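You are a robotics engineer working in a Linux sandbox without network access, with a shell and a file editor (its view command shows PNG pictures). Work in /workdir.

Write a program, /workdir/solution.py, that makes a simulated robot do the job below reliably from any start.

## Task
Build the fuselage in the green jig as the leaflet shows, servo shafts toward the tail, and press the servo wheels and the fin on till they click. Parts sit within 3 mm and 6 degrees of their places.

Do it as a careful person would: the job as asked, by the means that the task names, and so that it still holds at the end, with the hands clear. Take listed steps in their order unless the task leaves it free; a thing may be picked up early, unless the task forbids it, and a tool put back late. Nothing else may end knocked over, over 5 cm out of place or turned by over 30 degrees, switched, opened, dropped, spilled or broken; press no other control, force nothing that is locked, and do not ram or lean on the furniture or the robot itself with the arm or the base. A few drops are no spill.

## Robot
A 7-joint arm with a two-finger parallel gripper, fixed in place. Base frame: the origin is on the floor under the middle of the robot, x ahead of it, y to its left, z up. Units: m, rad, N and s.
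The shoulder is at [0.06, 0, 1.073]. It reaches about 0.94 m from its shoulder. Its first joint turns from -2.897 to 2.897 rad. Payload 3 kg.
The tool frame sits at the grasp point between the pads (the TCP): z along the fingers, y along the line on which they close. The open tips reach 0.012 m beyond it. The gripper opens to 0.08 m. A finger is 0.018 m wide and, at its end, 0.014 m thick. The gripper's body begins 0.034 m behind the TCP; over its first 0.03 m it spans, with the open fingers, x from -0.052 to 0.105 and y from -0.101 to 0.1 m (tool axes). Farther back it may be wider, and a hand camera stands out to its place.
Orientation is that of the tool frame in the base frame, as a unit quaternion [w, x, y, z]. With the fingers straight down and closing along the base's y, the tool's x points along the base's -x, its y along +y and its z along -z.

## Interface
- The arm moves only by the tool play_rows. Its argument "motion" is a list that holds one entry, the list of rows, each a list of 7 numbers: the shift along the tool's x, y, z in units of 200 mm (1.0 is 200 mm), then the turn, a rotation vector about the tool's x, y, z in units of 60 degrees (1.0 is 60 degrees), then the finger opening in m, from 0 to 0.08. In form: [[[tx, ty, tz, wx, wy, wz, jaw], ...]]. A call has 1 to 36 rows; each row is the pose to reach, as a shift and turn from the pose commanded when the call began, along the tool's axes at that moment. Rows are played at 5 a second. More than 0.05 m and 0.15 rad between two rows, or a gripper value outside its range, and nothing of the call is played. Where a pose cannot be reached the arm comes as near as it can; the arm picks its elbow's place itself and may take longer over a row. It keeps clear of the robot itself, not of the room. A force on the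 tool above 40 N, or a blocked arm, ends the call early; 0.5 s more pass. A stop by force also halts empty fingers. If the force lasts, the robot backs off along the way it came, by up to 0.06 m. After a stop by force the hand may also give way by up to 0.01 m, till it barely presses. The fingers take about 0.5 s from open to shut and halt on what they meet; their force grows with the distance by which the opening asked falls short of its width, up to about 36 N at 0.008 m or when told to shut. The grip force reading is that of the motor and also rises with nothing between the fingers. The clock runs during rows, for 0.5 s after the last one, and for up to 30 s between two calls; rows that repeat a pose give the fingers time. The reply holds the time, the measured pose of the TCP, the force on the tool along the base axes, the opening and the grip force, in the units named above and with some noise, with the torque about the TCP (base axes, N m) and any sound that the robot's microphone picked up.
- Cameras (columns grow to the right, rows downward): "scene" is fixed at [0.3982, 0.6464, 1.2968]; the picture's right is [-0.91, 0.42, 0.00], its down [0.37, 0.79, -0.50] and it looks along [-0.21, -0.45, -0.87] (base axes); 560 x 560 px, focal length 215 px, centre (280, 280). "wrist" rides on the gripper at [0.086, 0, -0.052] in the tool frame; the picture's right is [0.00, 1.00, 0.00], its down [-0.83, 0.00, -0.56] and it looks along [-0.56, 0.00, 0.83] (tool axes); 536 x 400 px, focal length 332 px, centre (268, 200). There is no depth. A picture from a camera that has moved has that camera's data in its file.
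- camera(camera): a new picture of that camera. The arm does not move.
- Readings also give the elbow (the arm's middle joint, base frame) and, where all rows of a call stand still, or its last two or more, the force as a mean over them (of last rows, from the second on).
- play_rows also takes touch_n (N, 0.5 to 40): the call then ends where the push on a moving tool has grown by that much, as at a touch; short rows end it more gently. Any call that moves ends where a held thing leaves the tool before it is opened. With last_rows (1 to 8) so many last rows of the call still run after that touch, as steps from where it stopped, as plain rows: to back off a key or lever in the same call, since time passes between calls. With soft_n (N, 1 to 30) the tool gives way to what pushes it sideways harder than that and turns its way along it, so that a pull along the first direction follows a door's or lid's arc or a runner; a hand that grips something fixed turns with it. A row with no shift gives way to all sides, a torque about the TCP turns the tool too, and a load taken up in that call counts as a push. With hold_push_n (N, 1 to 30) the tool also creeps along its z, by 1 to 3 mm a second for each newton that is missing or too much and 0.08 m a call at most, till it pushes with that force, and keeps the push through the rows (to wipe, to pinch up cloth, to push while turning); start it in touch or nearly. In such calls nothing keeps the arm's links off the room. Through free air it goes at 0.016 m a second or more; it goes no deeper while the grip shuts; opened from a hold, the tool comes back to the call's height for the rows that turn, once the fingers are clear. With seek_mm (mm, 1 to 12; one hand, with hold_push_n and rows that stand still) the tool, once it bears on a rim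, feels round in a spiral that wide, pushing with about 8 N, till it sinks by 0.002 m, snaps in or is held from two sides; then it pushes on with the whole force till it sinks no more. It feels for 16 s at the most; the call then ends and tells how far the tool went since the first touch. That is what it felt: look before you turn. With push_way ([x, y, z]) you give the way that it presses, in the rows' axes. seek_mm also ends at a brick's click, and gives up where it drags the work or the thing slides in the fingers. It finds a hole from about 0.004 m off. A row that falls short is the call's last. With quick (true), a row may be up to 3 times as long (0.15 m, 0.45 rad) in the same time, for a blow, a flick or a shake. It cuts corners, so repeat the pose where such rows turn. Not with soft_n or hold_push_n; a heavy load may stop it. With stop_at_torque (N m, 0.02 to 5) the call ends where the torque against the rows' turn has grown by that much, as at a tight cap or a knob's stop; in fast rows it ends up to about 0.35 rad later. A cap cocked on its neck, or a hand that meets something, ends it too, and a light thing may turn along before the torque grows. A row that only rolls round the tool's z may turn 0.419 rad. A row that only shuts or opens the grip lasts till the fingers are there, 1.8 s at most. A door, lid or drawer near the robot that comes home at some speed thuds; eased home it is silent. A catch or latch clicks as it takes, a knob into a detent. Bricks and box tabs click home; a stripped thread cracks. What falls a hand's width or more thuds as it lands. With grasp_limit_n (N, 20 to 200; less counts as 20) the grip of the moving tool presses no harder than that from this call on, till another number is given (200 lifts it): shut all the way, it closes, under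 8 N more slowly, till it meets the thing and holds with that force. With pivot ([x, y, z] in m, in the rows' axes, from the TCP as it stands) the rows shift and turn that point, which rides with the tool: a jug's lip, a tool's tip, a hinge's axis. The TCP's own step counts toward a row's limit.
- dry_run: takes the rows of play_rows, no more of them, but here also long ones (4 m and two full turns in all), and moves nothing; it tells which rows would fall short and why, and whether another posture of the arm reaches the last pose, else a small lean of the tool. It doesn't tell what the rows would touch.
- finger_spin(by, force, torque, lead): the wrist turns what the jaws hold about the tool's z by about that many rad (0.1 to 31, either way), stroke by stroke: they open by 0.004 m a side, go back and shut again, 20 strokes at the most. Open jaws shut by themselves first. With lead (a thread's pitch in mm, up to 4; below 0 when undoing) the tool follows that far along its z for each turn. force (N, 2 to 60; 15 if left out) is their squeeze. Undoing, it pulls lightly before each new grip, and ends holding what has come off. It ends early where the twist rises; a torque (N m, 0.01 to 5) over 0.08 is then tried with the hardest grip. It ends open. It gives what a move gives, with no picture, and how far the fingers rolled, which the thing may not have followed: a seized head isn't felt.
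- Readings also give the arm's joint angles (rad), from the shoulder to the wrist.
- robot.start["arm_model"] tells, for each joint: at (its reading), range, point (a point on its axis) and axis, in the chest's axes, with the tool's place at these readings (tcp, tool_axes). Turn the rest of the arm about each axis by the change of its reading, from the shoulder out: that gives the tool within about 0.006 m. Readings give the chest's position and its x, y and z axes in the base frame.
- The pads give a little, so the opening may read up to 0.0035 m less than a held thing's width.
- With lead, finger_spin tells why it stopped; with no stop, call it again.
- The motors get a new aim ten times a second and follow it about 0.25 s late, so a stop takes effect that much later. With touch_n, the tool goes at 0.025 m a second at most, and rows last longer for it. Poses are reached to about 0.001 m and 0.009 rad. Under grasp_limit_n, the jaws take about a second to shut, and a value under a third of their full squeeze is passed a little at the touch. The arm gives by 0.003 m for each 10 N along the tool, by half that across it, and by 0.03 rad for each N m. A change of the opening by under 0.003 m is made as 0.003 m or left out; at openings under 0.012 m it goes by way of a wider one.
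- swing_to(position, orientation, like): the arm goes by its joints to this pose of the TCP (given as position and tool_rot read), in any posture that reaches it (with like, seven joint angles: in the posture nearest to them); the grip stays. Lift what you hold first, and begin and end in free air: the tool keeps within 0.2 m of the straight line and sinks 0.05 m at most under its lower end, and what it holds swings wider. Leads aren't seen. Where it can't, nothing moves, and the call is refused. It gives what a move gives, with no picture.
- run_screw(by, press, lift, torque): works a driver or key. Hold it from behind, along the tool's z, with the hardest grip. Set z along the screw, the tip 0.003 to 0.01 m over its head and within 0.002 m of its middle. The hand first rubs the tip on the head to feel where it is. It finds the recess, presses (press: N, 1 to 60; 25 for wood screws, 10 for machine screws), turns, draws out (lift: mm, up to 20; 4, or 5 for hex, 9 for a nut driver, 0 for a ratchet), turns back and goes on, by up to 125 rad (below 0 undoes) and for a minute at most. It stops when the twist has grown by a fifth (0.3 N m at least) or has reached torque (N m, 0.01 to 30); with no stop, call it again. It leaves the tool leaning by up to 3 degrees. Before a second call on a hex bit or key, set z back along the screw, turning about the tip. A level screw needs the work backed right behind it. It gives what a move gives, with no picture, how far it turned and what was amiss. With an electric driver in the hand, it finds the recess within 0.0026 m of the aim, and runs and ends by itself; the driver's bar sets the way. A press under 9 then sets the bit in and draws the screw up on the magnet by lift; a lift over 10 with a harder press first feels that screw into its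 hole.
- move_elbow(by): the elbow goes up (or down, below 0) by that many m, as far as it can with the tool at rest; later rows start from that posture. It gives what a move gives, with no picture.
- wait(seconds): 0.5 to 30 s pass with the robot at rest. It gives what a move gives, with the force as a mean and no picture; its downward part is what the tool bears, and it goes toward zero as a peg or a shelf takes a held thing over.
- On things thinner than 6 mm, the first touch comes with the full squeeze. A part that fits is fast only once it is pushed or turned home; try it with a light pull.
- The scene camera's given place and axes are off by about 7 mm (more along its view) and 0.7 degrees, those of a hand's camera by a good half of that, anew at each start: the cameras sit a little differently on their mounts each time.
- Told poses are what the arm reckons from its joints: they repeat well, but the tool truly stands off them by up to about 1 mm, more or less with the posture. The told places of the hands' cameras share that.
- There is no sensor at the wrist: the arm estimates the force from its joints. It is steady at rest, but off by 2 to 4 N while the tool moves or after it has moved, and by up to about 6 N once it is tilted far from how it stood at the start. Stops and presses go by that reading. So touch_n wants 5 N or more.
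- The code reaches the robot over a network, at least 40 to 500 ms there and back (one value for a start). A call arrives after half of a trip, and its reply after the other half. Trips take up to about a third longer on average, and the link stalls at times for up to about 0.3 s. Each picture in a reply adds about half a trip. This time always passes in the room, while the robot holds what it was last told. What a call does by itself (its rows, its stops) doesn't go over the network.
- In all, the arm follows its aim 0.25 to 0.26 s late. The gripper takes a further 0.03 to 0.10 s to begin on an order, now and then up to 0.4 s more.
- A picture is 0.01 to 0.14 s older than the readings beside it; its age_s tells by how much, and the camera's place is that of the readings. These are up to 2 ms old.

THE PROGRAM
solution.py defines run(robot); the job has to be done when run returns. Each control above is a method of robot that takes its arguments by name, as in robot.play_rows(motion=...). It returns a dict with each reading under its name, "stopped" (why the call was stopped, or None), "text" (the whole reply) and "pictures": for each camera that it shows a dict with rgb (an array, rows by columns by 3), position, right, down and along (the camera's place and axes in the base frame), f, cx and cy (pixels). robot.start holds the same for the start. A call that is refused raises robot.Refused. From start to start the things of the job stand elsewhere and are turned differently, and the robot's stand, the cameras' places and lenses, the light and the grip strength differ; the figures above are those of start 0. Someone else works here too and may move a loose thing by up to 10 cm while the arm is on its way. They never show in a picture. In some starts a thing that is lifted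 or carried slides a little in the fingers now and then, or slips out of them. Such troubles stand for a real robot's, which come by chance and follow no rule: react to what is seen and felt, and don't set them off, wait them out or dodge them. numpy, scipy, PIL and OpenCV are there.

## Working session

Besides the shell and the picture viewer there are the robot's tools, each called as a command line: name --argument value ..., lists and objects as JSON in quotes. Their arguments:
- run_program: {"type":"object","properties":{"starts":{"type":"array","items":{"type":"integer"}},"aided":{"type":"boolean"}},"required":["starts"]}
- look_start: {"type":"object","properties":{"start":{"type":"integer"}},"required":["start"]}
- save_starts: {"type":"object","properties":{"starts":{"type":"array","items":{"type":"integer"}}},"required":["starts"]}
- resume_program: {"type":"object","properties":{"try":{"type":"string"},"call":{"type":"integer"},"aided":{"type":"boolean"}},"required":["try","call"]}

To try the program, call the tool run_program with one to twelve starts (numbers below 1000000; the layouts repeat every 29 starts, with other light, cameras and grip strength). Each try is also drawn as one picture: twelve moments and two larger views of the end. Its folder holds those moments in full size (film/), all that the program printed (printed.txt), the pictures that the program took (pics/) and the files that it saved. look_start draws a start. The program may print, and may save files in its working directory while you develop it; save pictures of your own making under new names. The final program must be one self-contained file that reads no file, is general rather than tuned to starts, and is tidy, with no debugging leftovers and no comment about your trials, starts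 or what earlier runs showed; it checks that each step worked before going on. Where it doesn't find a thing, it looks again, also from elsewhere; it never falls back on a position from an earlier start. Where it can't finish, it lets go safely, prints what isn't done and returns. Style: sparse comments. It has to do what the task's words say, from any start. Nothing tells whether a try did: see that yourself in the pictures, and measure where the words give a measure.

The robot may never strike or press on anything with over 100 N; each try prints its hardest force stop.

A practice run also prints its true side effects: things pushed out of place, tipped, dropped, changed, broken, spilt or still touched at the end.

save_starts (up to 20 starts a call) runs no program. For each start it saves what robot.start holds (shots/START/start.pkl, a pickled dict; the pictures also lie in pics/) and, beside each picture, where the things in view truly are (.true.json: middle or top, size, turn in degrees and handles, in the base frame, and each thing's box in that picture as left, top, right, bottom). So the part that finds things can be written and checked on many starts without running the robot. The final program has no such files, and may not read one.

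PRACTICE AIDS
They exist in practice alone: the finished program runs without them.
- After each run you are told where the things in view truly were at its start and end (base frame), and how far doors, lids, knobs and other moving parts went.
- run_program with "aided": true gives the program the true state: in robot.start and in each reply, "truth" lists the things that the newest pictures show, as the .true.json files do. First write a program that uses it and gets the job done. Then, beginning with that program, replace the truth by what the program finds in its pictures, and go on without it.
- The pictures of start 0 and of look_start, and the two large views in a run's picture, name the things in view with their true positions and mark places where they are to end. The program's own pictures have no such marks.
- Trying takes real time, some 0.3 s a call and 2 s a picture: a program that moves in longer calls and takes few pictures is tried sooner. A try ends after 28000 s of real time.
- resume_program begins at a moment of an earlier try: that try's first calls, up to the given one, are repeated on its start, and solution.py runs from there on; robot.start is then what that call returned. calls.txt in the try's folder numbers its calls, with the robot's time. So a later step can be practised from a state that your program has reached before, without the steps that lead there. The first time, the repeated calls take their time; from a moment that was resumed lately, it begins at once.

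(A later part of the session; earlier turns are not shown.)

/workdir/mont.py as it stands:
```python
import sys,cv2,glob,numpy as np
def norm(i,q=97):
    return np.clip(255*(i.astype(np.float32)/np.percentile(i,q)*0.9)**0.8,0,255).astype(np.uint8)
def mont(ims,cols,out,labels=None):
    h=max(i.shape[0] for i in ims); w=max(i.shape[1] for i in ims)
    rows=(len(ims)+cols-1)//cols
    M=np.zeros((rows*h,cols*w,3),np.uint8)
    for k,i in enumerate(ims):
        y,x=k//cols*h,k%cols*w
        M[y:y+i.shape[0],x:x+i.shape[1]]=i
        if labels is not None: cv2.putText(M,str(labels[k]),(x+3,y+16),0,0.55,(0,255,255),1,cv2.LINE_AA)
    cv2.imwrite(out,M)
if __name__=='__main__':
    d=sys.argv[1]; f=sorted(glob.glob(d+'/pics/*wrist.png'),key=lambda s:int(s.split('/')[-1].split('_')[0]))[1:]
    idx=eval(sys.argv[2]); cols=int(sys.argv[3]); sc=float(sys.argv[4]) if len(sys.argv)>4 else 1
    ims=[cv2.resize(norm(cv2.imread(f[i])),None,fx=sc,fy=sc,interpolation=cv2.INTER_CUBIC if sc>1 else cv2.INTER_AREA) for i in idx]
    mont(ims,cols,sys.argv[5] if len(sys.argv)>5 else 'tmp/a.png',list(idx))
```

run_program --starts '[261,263,264,267,268,269,270,272,275,276,277,286]'

```text
start 261: the program ran to its end; ended at 2247 s after 1185 calls; force stops 0; side effects: none; picture: runs/042_start261/film.png
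truly, at the start (base frame, m): forked former middle [0.221, 0.783, 0.781], turned 45.0 degrees; firewall middle [0.3, 0.704, 0.772], turned 45.0 degrees; low former middle [0.379, 0.625, 0.768], turned 45.0 degrees; window former middle [0.459, 0.545, 0.781], turned 45.0 degrees; nose hatch middle [0.719, 0.49, 0.754], turned 98.0 degrees; wing dowel middle [0.391, 0.351, 0.759], turned 45.0 degrees; fuselage side middle [0.1, 0.475, 0.779], turned -45.0 degrees; fuselage side middle [0.132, 0.507, 0.779], turned -45.0 degrees; tail boom middle [0.15, 0.644, 0.77], turned -52.0 degrees; tailplane middle [0.317, 0.277, 0.754], turned 45.0 degrees; micro servo middle [0.595, 0.43, 0.756], turned -158.0 degrees; micro servo middle [0.467, 0.083, 0.756], turned -54.0 degrees; small battery middle [0.393, 0.163, 0.751], turned 133.0 degrees; receiver middle [0.506, 0.473, 0.761], turned -62.0 degrees; servo plate middle [0.575, 0.316, 0.753], turned 58.0 degrees; servo wheel middle [0.51, 0.232, 0.748], turned -75.0 degrees
truly, at the end (base frame, m): forked former middle [0.284, 0.571, 0.782], turned 135.0 degrees; firewall middle [0.157, 0.698, 0.773], turned 135.0 degrees; low former middle [0.348, 0.507, 0.769], turned 135.0 degrees; window former middle [0.221, 0.634, 0.782], turned 135.0 degrees; nose hatch middle [0.185, 0.67, 0.809], turned -45.0 degrees; wing dowel middle [0.273, 0.584, 0.812], turned -45.0 degrees; wing dowel middle [0.232, 0.622, 0.812], turned 135.0 degrees; fuselage side middle [0.23, 0.581, 0.789], turned -45.0 degrees; fuselage side middle [0.274, 0.625, 0.789], turned -45.0 degrees; tail boom middle [0.39, 0.465, 0.79], turned -45.0 degrees; tailplane middle [0.486, 0.37, 0.793], turned -45.0 degrees; micro servo middle [0.327, 0.551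, 0.802], turned -45.0 degrees; micro servo middle [0.303, 0.526, 0.802], turned -45.0 degrees; small battery middle [0.19, 0.666, 0.775], turned 135.0 degrees; receiver middle [0.253, 0.603, 0.78], turned -45.0 degrees; servo plate middle [0.316, 0.539, 0.801], turned 135.0 degrees
The fuselage is built.

start 263: the program ran to its end; ended at 1996 s after 1210 calls; force stops 0; side effects: none; picture: runs/042_start263/film.png
truly, at the start (base frame, m): forked former middle [0.363, 0.641, 0.781], turned 45.0 degrees; firewall middle [0.442, 0.562, 0.772], turned 45.0 degrees; low former middle [0.521, 0.483, 0.768], turned 45.0 degrees; window former middle [0.6, 0.404, 0.781], turned 45.0 degrees; nose hatch middle [0.724, 0.319, 0.754], turned 129.0 degrees; wing dowel middle [0.504, 0.181, 0.759], turned 45.0 degrees; wing dowel middle [0.532, 0.21, 0.759], turned 45.0 degrees; fuselage side middle [0.243, 0.332, 0.779], turned -45.0 degrees; fuselage side middle [0.294, 0.376, 0.777], turned -43.0 degrees; tail boom middle [0.558, 0.529, 0.754], turned -39.0 degrees; tailplane middle [0.458, 0.136, 0.754], turned 45.0 degrees; micro servo middle [0.428, 0.263, 0.756], turned 65.0 degrees; micro servo middle [0.712, 0.24, 0.756], turned 137.0 degrees; small battery middle [0.711, 0.11, 0.76], turned -52.0 degrees; receiver middle [0.833, 0.404, 0.761], turned -90.0 degrees; servo plate middle [0.501, 0.088, 0.757], turned -23.0 degrees
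truly, at the end (base frame, m): forked former middle [0.426, 0.43, 0.782], turned -45.0 degrees; firewall middle [0.298, 0.557, 0.773], turned 135.0 degrees; low former middle [0.49, 0.366, 0.769], turned -45.0 degrees; window former middle [0.361, 0.494, 0.782], turned -45.0 degrees; nose hatch middle [0.326, 0.528, 0.809], turned -45.0 degrees; wing dowel middle [0.414, 0.442, 0.812], turned 135.0 degrees; wing dowel middle [0.374, 0.481, 0.812], turned -45.0 degrees; fuselage side middle [0.372, 0.439, 0.789], turned -45.0 degrees; fuselage side middle [0.416, 0.483, 0.789], turned -45.0 degrees; tail boom middle [0.532, 0.323, 0.79], turned -45.0 degrees; tailplane middle [0.627, 0.228, 0.793], turned -45.0 degrees; micro servo middle [0.469, 0.409, 0.802], turned -45.0 degrees; micro servo middle [0.445, 0.385, 0.802], turned -45.0 degrees; small battery middle [0.331, 0.524, 0.775], turned 135.0 degrees; receiver middle [0.394, 0.461, 0.78], turned -45.0 degrees; servo plate middle [0.457, 0.397, 0.8], turned 135.0 degrees
truly, parts that move: vice jaw slides from 0 (shut) to 80 (open) mm: 0 at the start, 0 to 0 on the way, 0 at the end; vice handle turns from 0 (shut) to 7200 (open) degrees: 0 at the start, 0 to 0 on the way, 0 at the end
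Not done: battery

start 264: the program ran to its end; ended at 2132 s after 1112 calls; force stops 1, the hardest at 40 N; side effects: none; picture: runs/042_start264/film.png
truly, at the start (base frame, m): forked former middle [0.221, 0.712, 0.781], turned 45.0 degrees; firewall middle [0.301, 0.633, 0.772], turned 45.0 degrees; low former middle [0.38, 0.554, 0.768], turned 45.0 degrees; window former middle [0.459, 0.474, 0.781], turned 45.0 degrees; nose hatch middle [0.575, 0.433, 0.754], turned -59.0 degrees; wing dowel middle [0.362, 0.252, 0.759], turned 45.0 degrees; wing dowel middle [0.391, 0.28, 0.759], turned 45.0 degrees; fuselage side middle [0.1, 0.404, 0.779], turned -45.0 degrees; fuselage side middle [0.141, 0.438, 0.779], turned -40.0 degrees; tail boom middle [0.254, 0.48, 0.771], turned -36.0 degrees; tailplane middle [0.319, 0.18, 0.754], turned 41.0 degrees; micro servo middle [0.478, -0.018, 0.756], turned 57.0 degrees; micro servo middle [0.523, 0.232, 0.76], turned 2.0 degrees; small battery middle [0.442, 0.025, 0.756], turned 131.0 degrees; receiver middle [0.538, 0.34, 0.761], turned 41.0 degrees; servo plate middle [0.612, 0.19, 0.753], turned -64.0 degrees
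truly, at the end (base frame, m): forked former middle [0.285, 0.5, 0.782], turned -45.0 degrees; firewall middle [0.158, 0.627, 0.773], turned -45.0 degrees; low former middle [0.348, 0.436, 0.769], turned 135.0 degrees; window former middle [0.221, 0.563, 0.782], turned 135.0 degrees; nose hatch middle [0.186, 0.598, 0.809], turned -45.0 degrees; wing dowel middle [0.273, 0.512, 0.812], turned 135.0 degrees; wing dowel middle [0.232, 0.55, 0.812], turned -45.0 degrees; fuselage side middle [0.231, 0.509, 0.789], turned -45.0 degrees; fuselage side middle [0.275, 0.553, 0.789], turned -45.0 degrees; tail boom middle [0.39, 0.394, 0.79], turned -45.0 degrees; tailplane middle [0.486, 0.299, 0.793], turned -45.0 degrees; micro servo middle [0.304, 0.455, 0.802], turned -45.0 degrees; micro servo middle [0.328, 0.479, 0.802], turned -45.0 degrees; small battery middle [0.19, 0.596, 0.775], turned 135.0 degrees; receiver middle [0.253, 0.532, 0.78], turned -45.0 degrees; servo plate middle [0.316, 0.467, 0.801], turned -45.0 degrees
truly, parts that move: vice jaw slides from 0 (shut) to 80 (open) mm: 0 at the start, 0 to 0 on the way, 0 at the end; vice handle turns from 0 (shut) to 7200 (open) degrees: 0 at the start, 0 to 0 on the way, 0 at the end
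The fuselage is built.

start 267: the program ran to its end; ended at 1929 s after 1125 calls; force stops 0; side effects: none; picture: runs/042_start267/film.png
truly, at the start (base frame, m): forked former middle [0.221, 0.712, 0.781], turned 45.0 degrees; firewall middle [0.3, 0.633, 0.772], turned 45.0 degrees; low former middle [0.379, 0.554, 0.768], turned 45.0 degrees; window former middle [0.459, 0.475, 0.781], turned 45.0 degrees; nose hatch middle [0.755, 0.368, 0.754], turned 179.0 degrees; wing dowel middle [0.362, 0.252, 0.759], turned 45.0 degrees; wing dowel middle [0.391, 0.281, 0.759], turned 45.0 degrees; fuselage side middle [0.1, 0.405, 0.779], turned -45.0 degrees; fuselage side middle [0.132, 0.436, 0.779], turned -45.0 degrees; tail boom middle [0.17, 0.477, 0.772], turned -45.0 degrees; tailplane middle [0.293, 0.197, 0.754], turned 45.0 degrees; micro servo middle [0.472, 0.403, 0.756], turned -136.0 degrees; micro servo middle [0.629, 0.202, 0.76], turned 141.0 degrees; small battery middle [0.394, 0.069, 0.756], turned -62.0 degrees; receiver middle [0.522, 0.035, 0.763], turned -81.0 degrees; servo plate middle [0.525, 0.214, 0.745], turned -40.0 degrees
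truly, at the end (base frame, m): forked former middle [0.285, 0.5, 0.782], turned 135.0 degrees; firewall middle [0.157, 0.627, 0.773], turned -45.0 degrees; low former middle [0.348, 0.436, 0.769], turned -45.0 degrees; window former middle [0.221, 0.563, 0.782], turned -45.0 degrees; nose hatch middle [0.185, 0.599, 0.809], turned -45.0 degrees; wing dowel middle [0.273, 0.512, 0.812], turned 135.0 degrees; wing dowel middle [0.232, 0.55, 0.812], turned -45.0 degrees; fuselage side middle [0.231, 0.509, 0.789], turned -45.0 degrees; fuselage side middle [0.275, 0.553, 0.789], turned -45.0 degrees; tail boom middle [0.39, 0.394, 0.79], turned -45.0 degrees; tailplane middle [0.486, 0.299, 0.793], turned -44.0 degrees; micro servo middle [0.303, 0.455, 0.802], turned -45.0 degrees; micro servo middle [0.327, 0.479, 0.802], turned -45.0 degrees; small battery middle [0.19, 0.595, 0.775], turned 135.0 degrees; receiver middle [0.253, 0.532, 0.78], turned 135.0 degrees; servo plate middle [0.316, 0.467, 0.801], turned 135.0 degrees
Setback: the battery has moved
Setback: the firewall slipped out of the fingers
The fuselage is built.

start 268: the program ran to its end; ended at 2994 s after 1519 calls; force stops 4, the hardest at 41 N; side effects: none; picture: runs/042_start268/film.png
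truly, at the start (base frame, m): forked former middle [0.292, 0.641, 0.781], turned 45.0 degrees; firewall middle [0.371, 0.562, 0.772], turned 45.0 degrees; low former middle [0.45, 0.483, 0.768], turned 45.0 degrees; window former middle [0.53, 0.404, 0.781], turned 45.0 degrees; nose hatch middle [0.624, 0.341, 0.754], turned -45.0 degrees; wing dowel middle [0.433, 0.181, 0.759], turned 45.0 degrees; wing dowel middle [0.461, 0.21, 0.759], turned 45.0 degrees; fuselage side middle [0.171, 0.334, 0.779], turned -45.0 degrees; fuselage side middle [0.203, 0.366, 0.779], turned -45.0 degrees; tail boom middle [0.225, 0.502, 0.77], turned -60.0 degrees; tailplane middle [0.388, 0.106, 0.754], turned 43.0 degrees; micro servo middle [0.502, 0.137, 0.756], turned -129.0 degrees; micro servo middle [0.469, -0.012, 0.756], turned -103.0 degrees; small battery middle [0.653, 0.06, 0.76], turned -159.0 degrees; receiver middle [0.819, 0.383, 0.761], turned -40.0 degrees; servo plate middle [0.569, 0.221, 0.757], turned 129.0 degrees
truly, at the end (base frame, m): low former middle [0.419, 0.365, 0.769], turned 135.0 degrees; window former middle [0.292, 0.493, 0.782], turned -45.0 degrees; nose hatch middle [0.624, 0.341, 0.754], turned -45.0 degrees; fuselage side middle [0.346, 0.483, 0.789], turned -45.0 degrees; fuselage side middle [0.302, 0.439, 0.789], turned -45.0 degrees; tail boom middle [0.462, 0.323, 0.79], turned -45.0 degrees; tailplane middle [0.388, 0.106, 0.754], turned 43.0 degrees; servo plate middle [0.388, 0.398, 0.801], turned -45.0 degrees; tail fin middle [0.737, 0.211, 0.785], turned -45.0 degrees; fuselage leaflet middle [0.603, 0.64, 0.873], turned -43.0 degrees
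truly, parts that move: vice jaw slides from 0 (shut) to 80 (open) mm: 0 at the start, 0 to 0 on the way, 0 at the end; vice handle turns from 0 (shut) to 7200 (open) degrees: 0 at the start, 0 to 0 on the way, 0 at the end
Setback: the boom has moved
Setback: the servo wheel slipped out of the fingers
Setback: the servo wheel was not found
Setback: the servo wheel was not found
Setback: the servo wheel cannot be gripped
Setback: the servo wheel cannot be gripped
Setback: the servo wheel cannot be gripped
Setback: the servo wheel cannot be gripped
Setback: the servo wheel was not found
Not done: servo wheel, dowel, dowel, hatch, tailplane, fin

start 269: the program ran to its end; ended at 2001 s after 1213 calls; force stops 1, the hardest at 40 N; side effects: none; picture: runs/042_start269/film.png
truly, at the start (base frame, m): forked former middle [0.292, 0.783, 0.781], turned 45.0 degrees; firewall middle [0.371, 0.704, 0.772], turned 45.0 degrees; low former middle [0.45, 0.624, 0.768], turned 45.0 degrees; window former middle [0.53, 0.545, 0.781], turned 45.0 degrees; nose hatch middle [0.639, 0.462, 0.754], turned -59.0 degrees; wing dowel middle [0.433, 0.323, 0.759], turned 45.0 degrees; wing dowel middle [0.461, 0.351, 0.759], turned 45.0 degrees; fuselage side middle [0.171, 0.475, 0.779], turned -45.0 degrees; fuselage side middle [0.203, 0.507, 0.779], turned -45.0 degrees; tail boom middle [0.24, 0.547, 0.772], turned -45.0 degrees; tailplane middle [0.393, 0.261, 0.754], turned 43.0 degrees; micro servo middle [0.639, 0.34, 0.76], turned 167.0 degrees; micro servo middle [0.595, 0.096, 0.746], turned 63.0 degrees; small battery middle [0.779, 0.504, 0.756], turned 31.0 degrees; receiver middle [0.631, 0.224, 0.765], turned 42.0 degrees; servo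 plate middle [0.585, 0.284, 0.745], turned 88.0 degrees
truly, at the end (base frame, m): forked former middle [0.356, 0.57, 0.782], turned -45.0 degrees; firewall middle [0.229, 0.698, 0.773], turned -45.0 degrees; low former middle [0.419, 0.507, 0.769], turned 135.0 degrees; window former middle [0.292, 0.634, 0.782], turned -45.0 degrees; nose hatch middle [0.256, 0.67, 0.809], turned -45.0 degrees; wing dowel middle [0.343, 0.581, 0.812], turned 135.0 degrees; wing dowel middle [0.305, 0.622, 0.812], turned 135.0 degrees; fuselage side middle [0.302, 0.58, 0.789], turned -45.0 degrees; fuselage side middle [0.346, 0.624, 0.789], turned -45.0 degrees; tail boom middle [0.461, 0.465, 0.79], turned -45.0 degrees; tailplane middle [0.557, 0.369, 0.793], turned -45.0 degrees; micro servo middle [0.401, 0.551, 0.802], turned -45.0 degrees; micro servo middle [0.377, 0.527, 0.802], turned -45.0 degrees; small battery middle [0.26, 0.666, 0.775], turned -45.0 degrees; receiver middle [0.324, 0.603, 0.78], turned -45.0 degrees; servo plate middle [0.388, 0.539, 0.8], turned 135.0 degrees
truly, parts that move: vice jaw slides from 0 (shut) to 80 (open) mm: 0 at the start, 0 to 0 on the way, 0 at the end
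The fuselage is built.

start 270: the program ran to its end; ended at 1914 s after 1147 calls; force stops 0; side effects: none; picture: runs/042_start270/film.png
truly, at the start (base frame, m): forked former middle [0.61, 0.397, 0.781], turned 0.0 degrees; firewall middle [0.61, 0.285, 0.772], turned 0.0 degrees; low former middle [0.61, 0.173, 0.768], turned 0.0 degrees; window former middle [0.61, 0.061, 0.781], turned 0.0 degrees; nose hatch middle [0.728, -0.183, 0.754], turned 147.0 degrees; wing dowel middle [0.385, -0.028, 0.759], turned 0.0 degrees; wing dowel middle [0.425, -0.028, 0.759], turned 0.0 degrees; fuselage side middle [0.279, 0.238, 0.773], turned -86.0 degrees; fuselage side middle [0.329, 0.297, 0.777], turned -86.0 degrees; tail boom middle [0.663, 0.342, 0.754], turned -99.0 degrees; tailplane middle [0.32, -0.028, 0.754], turned 0.0 degrees; micro servo middle [0.293, -0.218, 0.756], turned -172.0 degrees; micro servo middle [0.281, -0.26, 0.756], turned 34.0 degrees; small battery middle [0.44, -0.143, 0.759], turned 110.0 degrees; receiver middle [0.491, -0.22, 0.765], turned 65.0 degrees; servo plate middle [0.304, -0.095, 0.757], turned 144.0 degrees
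truly, at the end (base frame, m): forked former middle [0.505, 0.202, 0.782], turned 90.0 degrees; firewall middle [0.505, 0.382, 0.773], turned 90.0 degrees; low former middle [0.505, 0.112, 0.769], turned -90.0 degrees; window former middle [0.505, 0.292, 0.782], turned 90.0 degrees; nose hatch middle [0.505, 0.342, 0.809], turned -90.0 degrees; wing dowel middle [0.506, 0.219, 0.812], turned 90.0 degrees; wing dowel middle [0.504, 0.275, 0.812], turned -90.0 degrees; fuselage side middle [0.536, 0.247, 0.789], turned -90.0 degrees; fuselage side middle [0.474, 0.247, 0.789], turned -90.0 degrees; tail boom middle [0.505, 0.053, 0.79], turned -90.0 degrees; tailplane middle [0.505, -0.082, 0.793], turned -90.0 degrees; micro servo middle [0.521, 0.157, 0.802], turned -90.0 degrees; micro servo middle [0.487, 0.157, 0.802], turned -90.0 degrees; small battery middle [0.506, 0.338, 0.775], turned 90.0 degrees; receiver middle [0.506, 0.248, 0.78], turned 90.0 degrees; servo plate middle [0.505, 0.157, 0.801], turned -90.0 degrees
The fuselage is built.

start 272: the program ran to its end; ended at 2481 s after 1299 calls; force stops 0; side effects: none; picture: runs/042_start272/film.png
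truly, at the start (base frame, m): forked former middle [0.221, 0.783, 0.781], turned 45.0 degrees; firewall middle [0.3, 0.704, 0.772], turned 45.0 degrees; low former middle [0.379, 0.625, 0.768], turned 45.0 degrees; window former middle [0.459, 0.545, 0.781], turned 45.0 degrees; nose hatch middle [0.714, 0.574, 0.754], turned 4.0 degrees; wing dowel middle [0.362, 0.323, 0.759], turned 45.0 degrees; wing dowel middle [0.391, 0.351, 0.759], turned 45.0 degrees; fuselage side middle [0.1, 0.475, 0.779], turned -45.0 degrees; fuselage side middle [0.132, 0.507, 0.779], turned -45.0 degrees; tail boom middle [0.171, 0.624, 0.77], turned 127.0 degrees; tailplane middle [0.296, 0.28, 0.754], turned 41.0 degrees; micro servo middle [0.536, 0.583, 0.756], turned 173.0 degrees; micro servo middle [0.437, 0.119, 0.756], turned -88.0 degrees; small battery middle [0.497, 0.308, 0.756], turned -142.0 degrees; receiver middle [0.421, 0.256, 0.748], turned 80.0 degrees; servo plate middle [0.627, 0.287, 0.755], turned -80.0 degrees
truly, at the end (base frame, m): forked former middle [0.284, 0.571, 0.782], turned 135.0 degrees; firewall middle [0.157, 0.698, 0.773], turned -45.0 degrees; low former middle [0.348, 0.507, 0.769], turned -45.0 degrees; window former middle [0.221, 0.635, 0.782], turned 135.0 degrees; nose hatch middle [0.186, 0.67, 0.809], turned -45.0 degrees; wing dowel middle [0.273, 0.584, 0.812], turned -45.0 degrees; wing dowel middle [0.232, 0.622, 0.812], turned 135.0 degrees; fuselage side middle [0.231, 0.581, 0.789], turned -45.0 degrees; fuselage side middle [0.274, 0.625, 0.789], turned -45.0 degrees; tail boom middle [0.391, 0.465, 0.79], turned -45.0 degrees; tailplane middle [0.486, 0.369, 0.793], turned -45.0 degrees; micro servo middle [0.328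, 0.551, 0.802], turned -45.0 degrees; micro servo middle [0.304, 0.527, 0.802], turned -45.0 degrees; small battery middle [0.19, 0.667, 0.775], turned 135.0 degrees; receiver middle [0.253, 0.603, 0.78], turned 135.0 degrees; servo plate middle [0.316, 0.539, 0.8], turned -45.0 degrees
Setback: the boom slipped out of the fingers
Setback: the hatch slipped out of the fingers
Setback: the tailplane slipped out of the fingers
Setback: the tailplane slipped out of the fingers
The fuselage is built.

start 275: the program ran to its end; ended at 1903 s after 1125 calls; force stops 0; side effects: none; picture: runs/042_start275/film.png
truly, at the start (base frame, m): forked former middle [0.327, 0.677, 0.781], turned 45.0 degrees; firewall middle [0.407, 0.598, 0.772], turned 45.0 degrees; low former middle [0.486, 0.518, 0.768], turned 45.0 degrees; window former middle [0.565, 0.439, 0.781], turned 45.0 degrees; nose hatch middle [0.689, 0.336, 0.754], turned -61.0 degrees; wing dowel middle [0.468, 0.217, 0.759], turned 45.0 degrees; wing dowel middle [0.497, 0.245, 0.759], turned 45.0 degrees; fuselage side middle [0.22, 0.319, 0.773], turned -41.0 degrees; fuselage side middle [0.261, 0.416, 0.777], turned -40.0 degrees; tail boom middle [0.349, 0.466, 0.773], turned 133.0 degrees; tailplane middle [0.422, 0.15, 0.754], turned 49.0 degrees; micro servo middle [0.678, 0.239, 0.76], turned 77.0 degrees; micro servo middle [0.502, 0.045, 0.756], turned 58.0 degrees; small battery middle [0.66, 0.129, 0.76], turned 144.0 degrees; receiver middle [0.548, 0.149, 0.761], turned -124.0 degrees; servo plate middle [0.856, 0.263, 0.744], turned 102.0 degrees
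truly, at the end (base frame, m): forked former middle [0.391, 0.464, 0.782], turned -45.0 degrees; firewall middle [0.264, 0.592, 0.773], turned -45.0 degrees; low former middle [0.454, 0.401, 0.769], turned -45.0 degrees; window former middle [0.328, 0.528, 0.782], turned -45.0 degrees; nose hatch middle [0.293, 0.563, 0.809], turned -45.0 degrees; wing dowel middle [0.379, 0.477, 0.812], turned 135.0 degrees; wing dowel middle [0.339, 0.515, 0.812], turned -45.0 degrees; fuselage side middle [0.337, 0.474, 0.789], turned -45.0 degrees; fuselage side middle [0.381, 0.518, 0.789], turned -45.0 degrees; tail boom middle [0.496, 0.359, 0.79], turned -45.0 degrees; tailplane middle [0.592, 0.264, 0.793], turned -45.0 degrees; micro servo middle [0.41, 0.42, 0.802], turned -45.0 degrees; micro servo middle [0.434, 0.444, 0.802], turned -45.0 degrees; receiver middle [0.359, 0.497, 0.78], turned -46.0 degrees; servo plate middle [0.422, 0.432, 0.8], turned -45.0 degrees; servo wheel middle [0.413, 0.416, 0.819], turned -109.0 degrees
truly, parts that move: vice jaw slides from 0 (shut) to 80 (open) mm: 0 at the start, 0 to 0 on the way, 0 at the end; vice handle turns from 0 (shut) to 7200 (open) degrees: 0 at the start, 0 to 0 on the way, 0 at the end
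The fuselage is built.

start 276: the program ran to its end; ended at 2202 s after 1332 calls; force stops 0; side effects: none; picture: runs/042_start276/film.png
truly, at the start (base frame, m): forked former middle [0.292, 0.641, 0.781], turned 45.0 degrees; firewall middle [0.371, 0.562, 0.772], turned 45.0 degrees; low former middle [0.45, 0.483, 0.768], turned 45.0 degrees; window former middle [0.53, 0.404, 0.781], turned 45.0 degrees; nose hatch middle [0.699, 0.365, 0.754], turned -131.0 degrees; wing dowel middle [0.433, 0.181, 0.759], turned 45.0 degrees; wing dowel middle [0.461, 0.21, 0.759], turned 45.0 degrees; fuselage side middle [0.119, 0.414, 0.777], turned -47.0 degrees; fuselage side middle [0.246, 0.356, 0.777], turned -44.0 degrees; tail boom middle [0.173, 0.517, 0.754], turned 136.0 degrees; tailplane middle [0.395, 0.125, 0.754], turned 41.0 degrees; micro servo middle [0.493, 0.124, 0.756], turned 39.0 degrees; micro servo middle [0.67, 0.036, 0.756], turned -160.0 degrees; small battery middle [0.707, 0.131, 0.76], turned -147.0 degrees; receiver middle [0.609, 0.323, 0.761], turned 24.0 degrees; servo plate middle [0.855, 0.318, 0.741], turned 163.0 degrees
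truly, at the end (base frame, m): forked former middle [0.356, 0.429, 0.782], turned 135.0 degrees; firewall middle [0.228, 0.556, 0.773], turned -45.0 degrees; low former middle [0.419, 0.366, 0.769], turned 135.0 degrees; window former middle [0.292, 0.493, 0.782], turned -45.0 degrees; nose hatch middle [0.257, 0.529, 0.809], turned -45.0 degrees; wing dowel middle [0.344, 0.441, 0.812], turned 135.0 degrees; wing dowel middle [0.304, 0.48, 0.812], turned -45.0 degrees; fuselage side middle [0.302, 0.439, 0.789], turned -45.0 degrees; fuselage side middle [0.346, 0.483, 0.789], turned -45.0 degrees; tail boom middle [0.461, 0.324, 0.79], turned -45.0 degrees; tailplane middle [0.556, 0.228, 0.793], turned -45.0 degrees; micro servo middle [0.399, 0.409, 0.802], turned -45.0 degrees; micro servo middle [0.375, 0.385, 0.802], turned -45.0 degrees; receiver middle [0.324, 0.462, 0.78], turned -45.0 degrees; servo plate middle [0.387, 0.397, 0.8], turned -45.0 degrees; servo wheel middle [0.379, 0.381, 0.819], turned -36.0 degrees
truly, parts that move: vice jaw slides from 0 (shut) to 80 (open) mm: 0 at the start, 0 to 0 on the way, 0 at the end; vice handle turns from 0 (shut) to 7200 (open) degrees: 0 at the start, 0 to 0 on the way, 0 at the end
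Setback: the battery slipped out of the fingers
Setback: the forked former cannot be lined up
Setback: the servo plate slipped out of the fingers
The fuselage is built.

start 277: the program ran to its end; ended at 2433 s after 1496 calls; force stops 0; side effects: none; picture: runs/042_start277/film.png
truly, at the start (base frame, m): forked former middle [0.292, 0.783, 0.781], turned 45.0 degrees; firewall middle [0.371, 0.704, 0.772], turned 45.0 degrees; low former middle [0.45, 0.624, 0.768], turned 45.0 degrees; window former middle [0.53, 0.545, 0.781], turned 45.0 degrees; nose hatch middle [0.624, 0.461, 0.754], turned 123.0 degrees; wing dowel middle [0.433, 0.323, 0.759], turned 45.0 degrees; wing dowel middle [0.461, 0.351, 0.759], turned 45.0 degrees; fuselage side middle [0.157, 0.462, 0.776], turned -43.0 degrees; fuselage side middle [0.203, 0.507, 0.779], turned -45.0 degrees; tail boom middle [0.204, 0.676, 0.769], turned 100.0 degrees; tailplane middle [0.383, 0.246, 0.754], turned 45.0 degrees; micro servo middle [0.631, 0.367, 0.746], turned 45.0 degrees; micro servo middle [0.469, 0.135, 0.756], turned -36.0 degrees; small battery middle [0.344, 0.395, 0.756], turned 45.0 degrees; receiver middle [0.798, 0.316, 0.764], turned -78.0 degrees; servo plate middle [0.694, 0.265, 0.752], turned 168.0 degrees
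truly, at the end (base frame, m): forked former middle [0.356, 0.57, 0.782], turned 135.0 degrees; firewall middle [0.229, 0.698, 0.773], turned -45.0 degrees; low former middle [0.419, 0.507, 0.769], turned 135.0 degrees; window former middle [0.292, 0.634, 0.782], turned 135.0 degrees; nose hatch middle [0.257, 0.67, 0.809], turned -45.0 degrees; wing dowel middle [0.344, 0.582, 0.812], turned -45.0 degrees; wing dowel middle [0.305, 0.623, 0.812], turned 135.0 degrees; fuselage side middle [0.346, 0.624, 0.789], turned -45.0 degrees; fuselage side middle [0.302, 0.58, 0.789], turned -45.0 degrees; tail boom middle [0.461, 0.465, 0.79], turned -45.0 degrees; tailplane middle [0.557, 0.369, 0.793], turned -45.0 degrees; micro servo middle [0.376, 0.527, 0.802], turned -45.0 degrees; micro servo middle [0.4, 0.551, 0.802], turned -45.0 degrees; small battery middle [0.261, 0.666, 0.775], turned -45.0 degrees; receiver middle [0.324, 0.603, 0.78], turned 135.0 degrees; servo plate middle [0.388, 0.539, 0.8], turned -45.0 degrees
Setback: the fingers met something by the boom
Not done: battery, fin

start 286: the program ran to its end; ended at 1680 s after 846 calls; force stops 0; side effects: none; picture: runs/042_start286/film.png
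truly, at the start (base frame, m): forked former middle [0.221, 0.783, 0.781], turned 45.0 degrees; firewall middle [0.301, 0.704, 0.772], turned 45.0 degrees; low former middle [0.38, 0.624, 0.768], turned 45.0 degrees; window former middle [0.459, 0.545, 0.781], turned 45.0 degrees; nose hatch middle [0.728, 0.572, 0.754], turned -3.0 degrees; wing dowel middle [0.362, 0.323, 0.759], turned 45.0 degrees; wing dowel middle [0.391, 0.351, 0.759], turned 45.0 degrees; fuselage side middle [0.1, 0.475, 0.779], turned -45.0 degrees; fuselage side middle [0.132, 0.507, 0.779], turned -45.0 degrees; tail boom middle [0.284, 0.529, 0.773], turned -47.0 degrees; tailplane middle [0.295, 0.278, 0.754], turned 44.0 degrees; micro servo middle [0.465, 0.062, 0.756], turned -146.0 degrees; micro servo middle [0.457, 0.115, 0.756], turned 149.0 degrees; small battery middle [0.529, 0.277, 0.76], turned 133.0 degrees; receiver middle [0.642, 0.222, 0.761], turned -122.0 degrees; servo plate middle [0.426, 0.189, 0.752], turned 58.0 degrees
truly, at the end (base frame, m): forked former middle [0.285, 0.57, 0.782], turned 135.0 degrees; firewall middle [0.158, 0.697, 0.773], turned -45.0 degrees; low former middle [0.349, 0.506, 0.769], turned 135.0 degrees; window former middle [0.221, 0.634, 0.782], turned 135.0 degrees; wing dowel middle [0.362, 0.323, 0.759], turned 46.0 degrees; wing dowel middle [0.391, 0.351, 0.759], turned 45.0 degrees; fuselage side middle [0.231, 0.58, 0.789], turned -45.0 degrees; fuselage side middle [0.275, 0.624, 0.789], turned -45.0 degrees; tail boom middle [0.392, 0.464, 0.79], turned -45.0 degrees; tailplane middle [0.295, 0.278, 0.754], turned 44.0 degrees; micro servo middle [0.328, 0.55, 0.802], turned -45.0 degrees; micro servo middle [0.304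, 0.526, 0.802], turned -45.0 degrees; small battery middle [0.189, 0.666, 0.775], turned 135.0 degrees; receiver middle [0.253, 0.602, 0.78], turned 135.0 degrees; servo plate middle [0.316, 0.538, 0.8], turned 135.0 degrees; servo wheel middle [0.316, 0.537, 0.806], turned -161.0 degrees
truly, parts that move: vice jaw slides from 0 (shut) to 80 (open) mm: 0 at the start, 0 to 0 on the way, 0 at the end
Setback: the battery slipped out of the fingers
Setback: the servo wheel slipped out of the fingers
Setback: the grip on the servo wheel failed
Setback: the grip on the servo wheel failed
Setback: the grip on the servo wheel failed
Setback: the grip on the servo wheel failed
Setback: the grip on the servo wheel failed
Setback: the grip on the servo wheel failed
Not done: servo wheel, dowel, dowel, hatch, tailplane, fin
```

View /workdir/runs/042_start268/film.png

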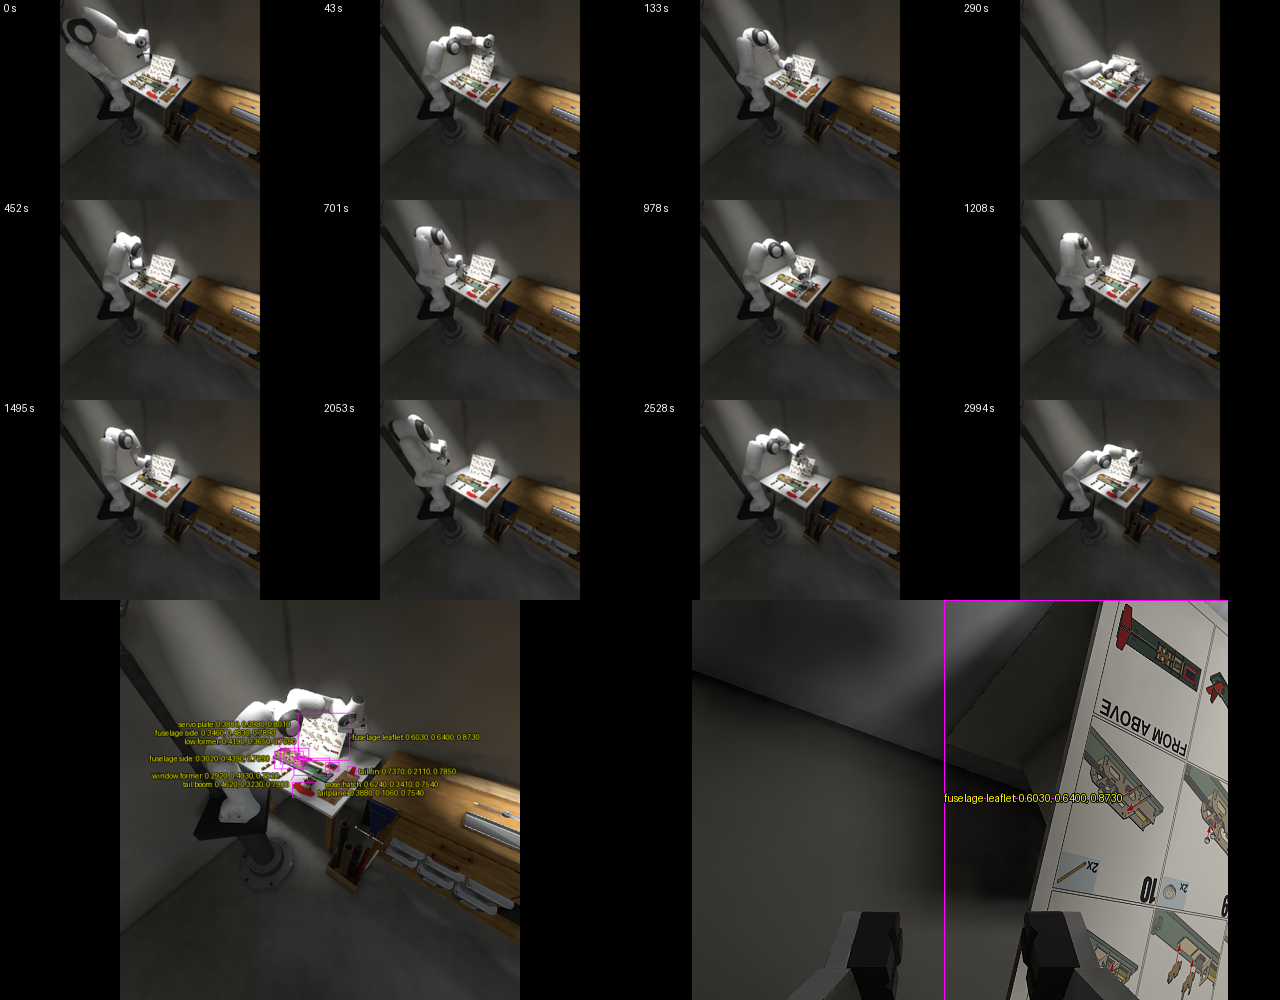

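```bash
cd /workdir && cat tmp/mp.py tmp/off.py tmp/endpics.py; for s in 268 286 277 263; do ls runs/042_start$s/pics | wc -l; ls runs/042_start$s/pics | tail -2; done; tail -5 runs/042_start268/calls.txt | cut -c1-250
```

```text
import sys,cv2
sys.path.insert(0,'/workdir')
from mont import *
d='runs/'+sys.argv[1]; idx=[int(k) for k in sys.argv[2].split(',')]; sc=float(sys.argv[4]) if len(sys.argv)>4 else 1
mont([cv2.resize(norm(cv2.imread('%s/pics/%03d_wrist.png'%(d,k))),None,fx=sc,fy=sc,interpolation=cv2.INTER_AREA) for k in idx],int(sys.argv[3]),'tmp/a.png',idx)
"""offline review of a final-build run"""
exec(open('/workdir/dev.py').read())
import json
def load_pics(run):
    d='/workdir/runs/'+run+'/pics/'; out=[]
    for f in sorted(glob.glob(d+'*_wrist.json'),key=lambda f:int(os.path.basename(f).split('_')[0])):
        j=json.load(open(f)); j=j.get('camera',j) if isinstance(j.get('camera'),dict) else j
        j['rgb']=cv2.imread(f[:-4]+'png')[...,::-1].copy(); j['n']=int(os.path.basename(f).split('_')[0]); out.append(j)
    return out
def offline(run):
    P=load_pics(run); b=Builder.__new__(Builder); b.parts=kit(); b.held=None; b.leaflet=None; b.drift=np.eye(4)
    b.mount=m0=pose((86,0,-52),np.array([EY,unit((-0.83,0,-0.56)),unit((-0.56,0,0.83))]).T)
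    class A: width=80
    b.arm=A
    shots=[(camera_pose(p)@inv(m0),p) for p in P]
    b.jig,b.mount,score=calibrate(shots[1:12],true_jig(things(int(run.split('start')[1])%29)),m0,b.fingers())
    for p in b.parts: p.pose,p.placed=p.goal,True
    return b,shots
import sys,glob,os,cv2,numpy as np
run,idx=sys.argv[1],int(sys.argv[2])
tiles=[]
for d in sorted(glob.glob('runs/%s_*'%run)):
    p=sorted(glob.glob(d+'/pics/*_wrist.png'),key=lambda f:int(os.path.basename(f).split('_')[0]))
    im=cv2.imread(p[idx]); im=cv2.resize(im,(402,300),interpolation=cv2.INTER_AREA) if len(sys.argv)<4 else im[30:330,67:469]
    im=np.ascontiguousarray(im); cv2.putText(im,d[-3:],(4,18),0,0.6,(0,255,255),2); tiles.append(im)
while len(tiles)%4: tiles.append(tiles[0]*0)
cv2.imwrite(sys.argv[3] if len(sys.argv)>3 else 'tmp/a.png',np.vstack([np.hstack(tiles[i:i+4]) for i in range(0,len(tiles),4)]))
678
997_wrist.json
997_wrist.png
294
896_wrist.json
896_wrist.png
518
999_wrist.json
999_wrist.png
420
987_wrist.json
987_wrist.png
1515 2977.1 s swing_to
1516 2979.3 s swing_to
1517 2980.5 s wait
1518 2980.6 s camera
1519 2993.8 s play_rows
```

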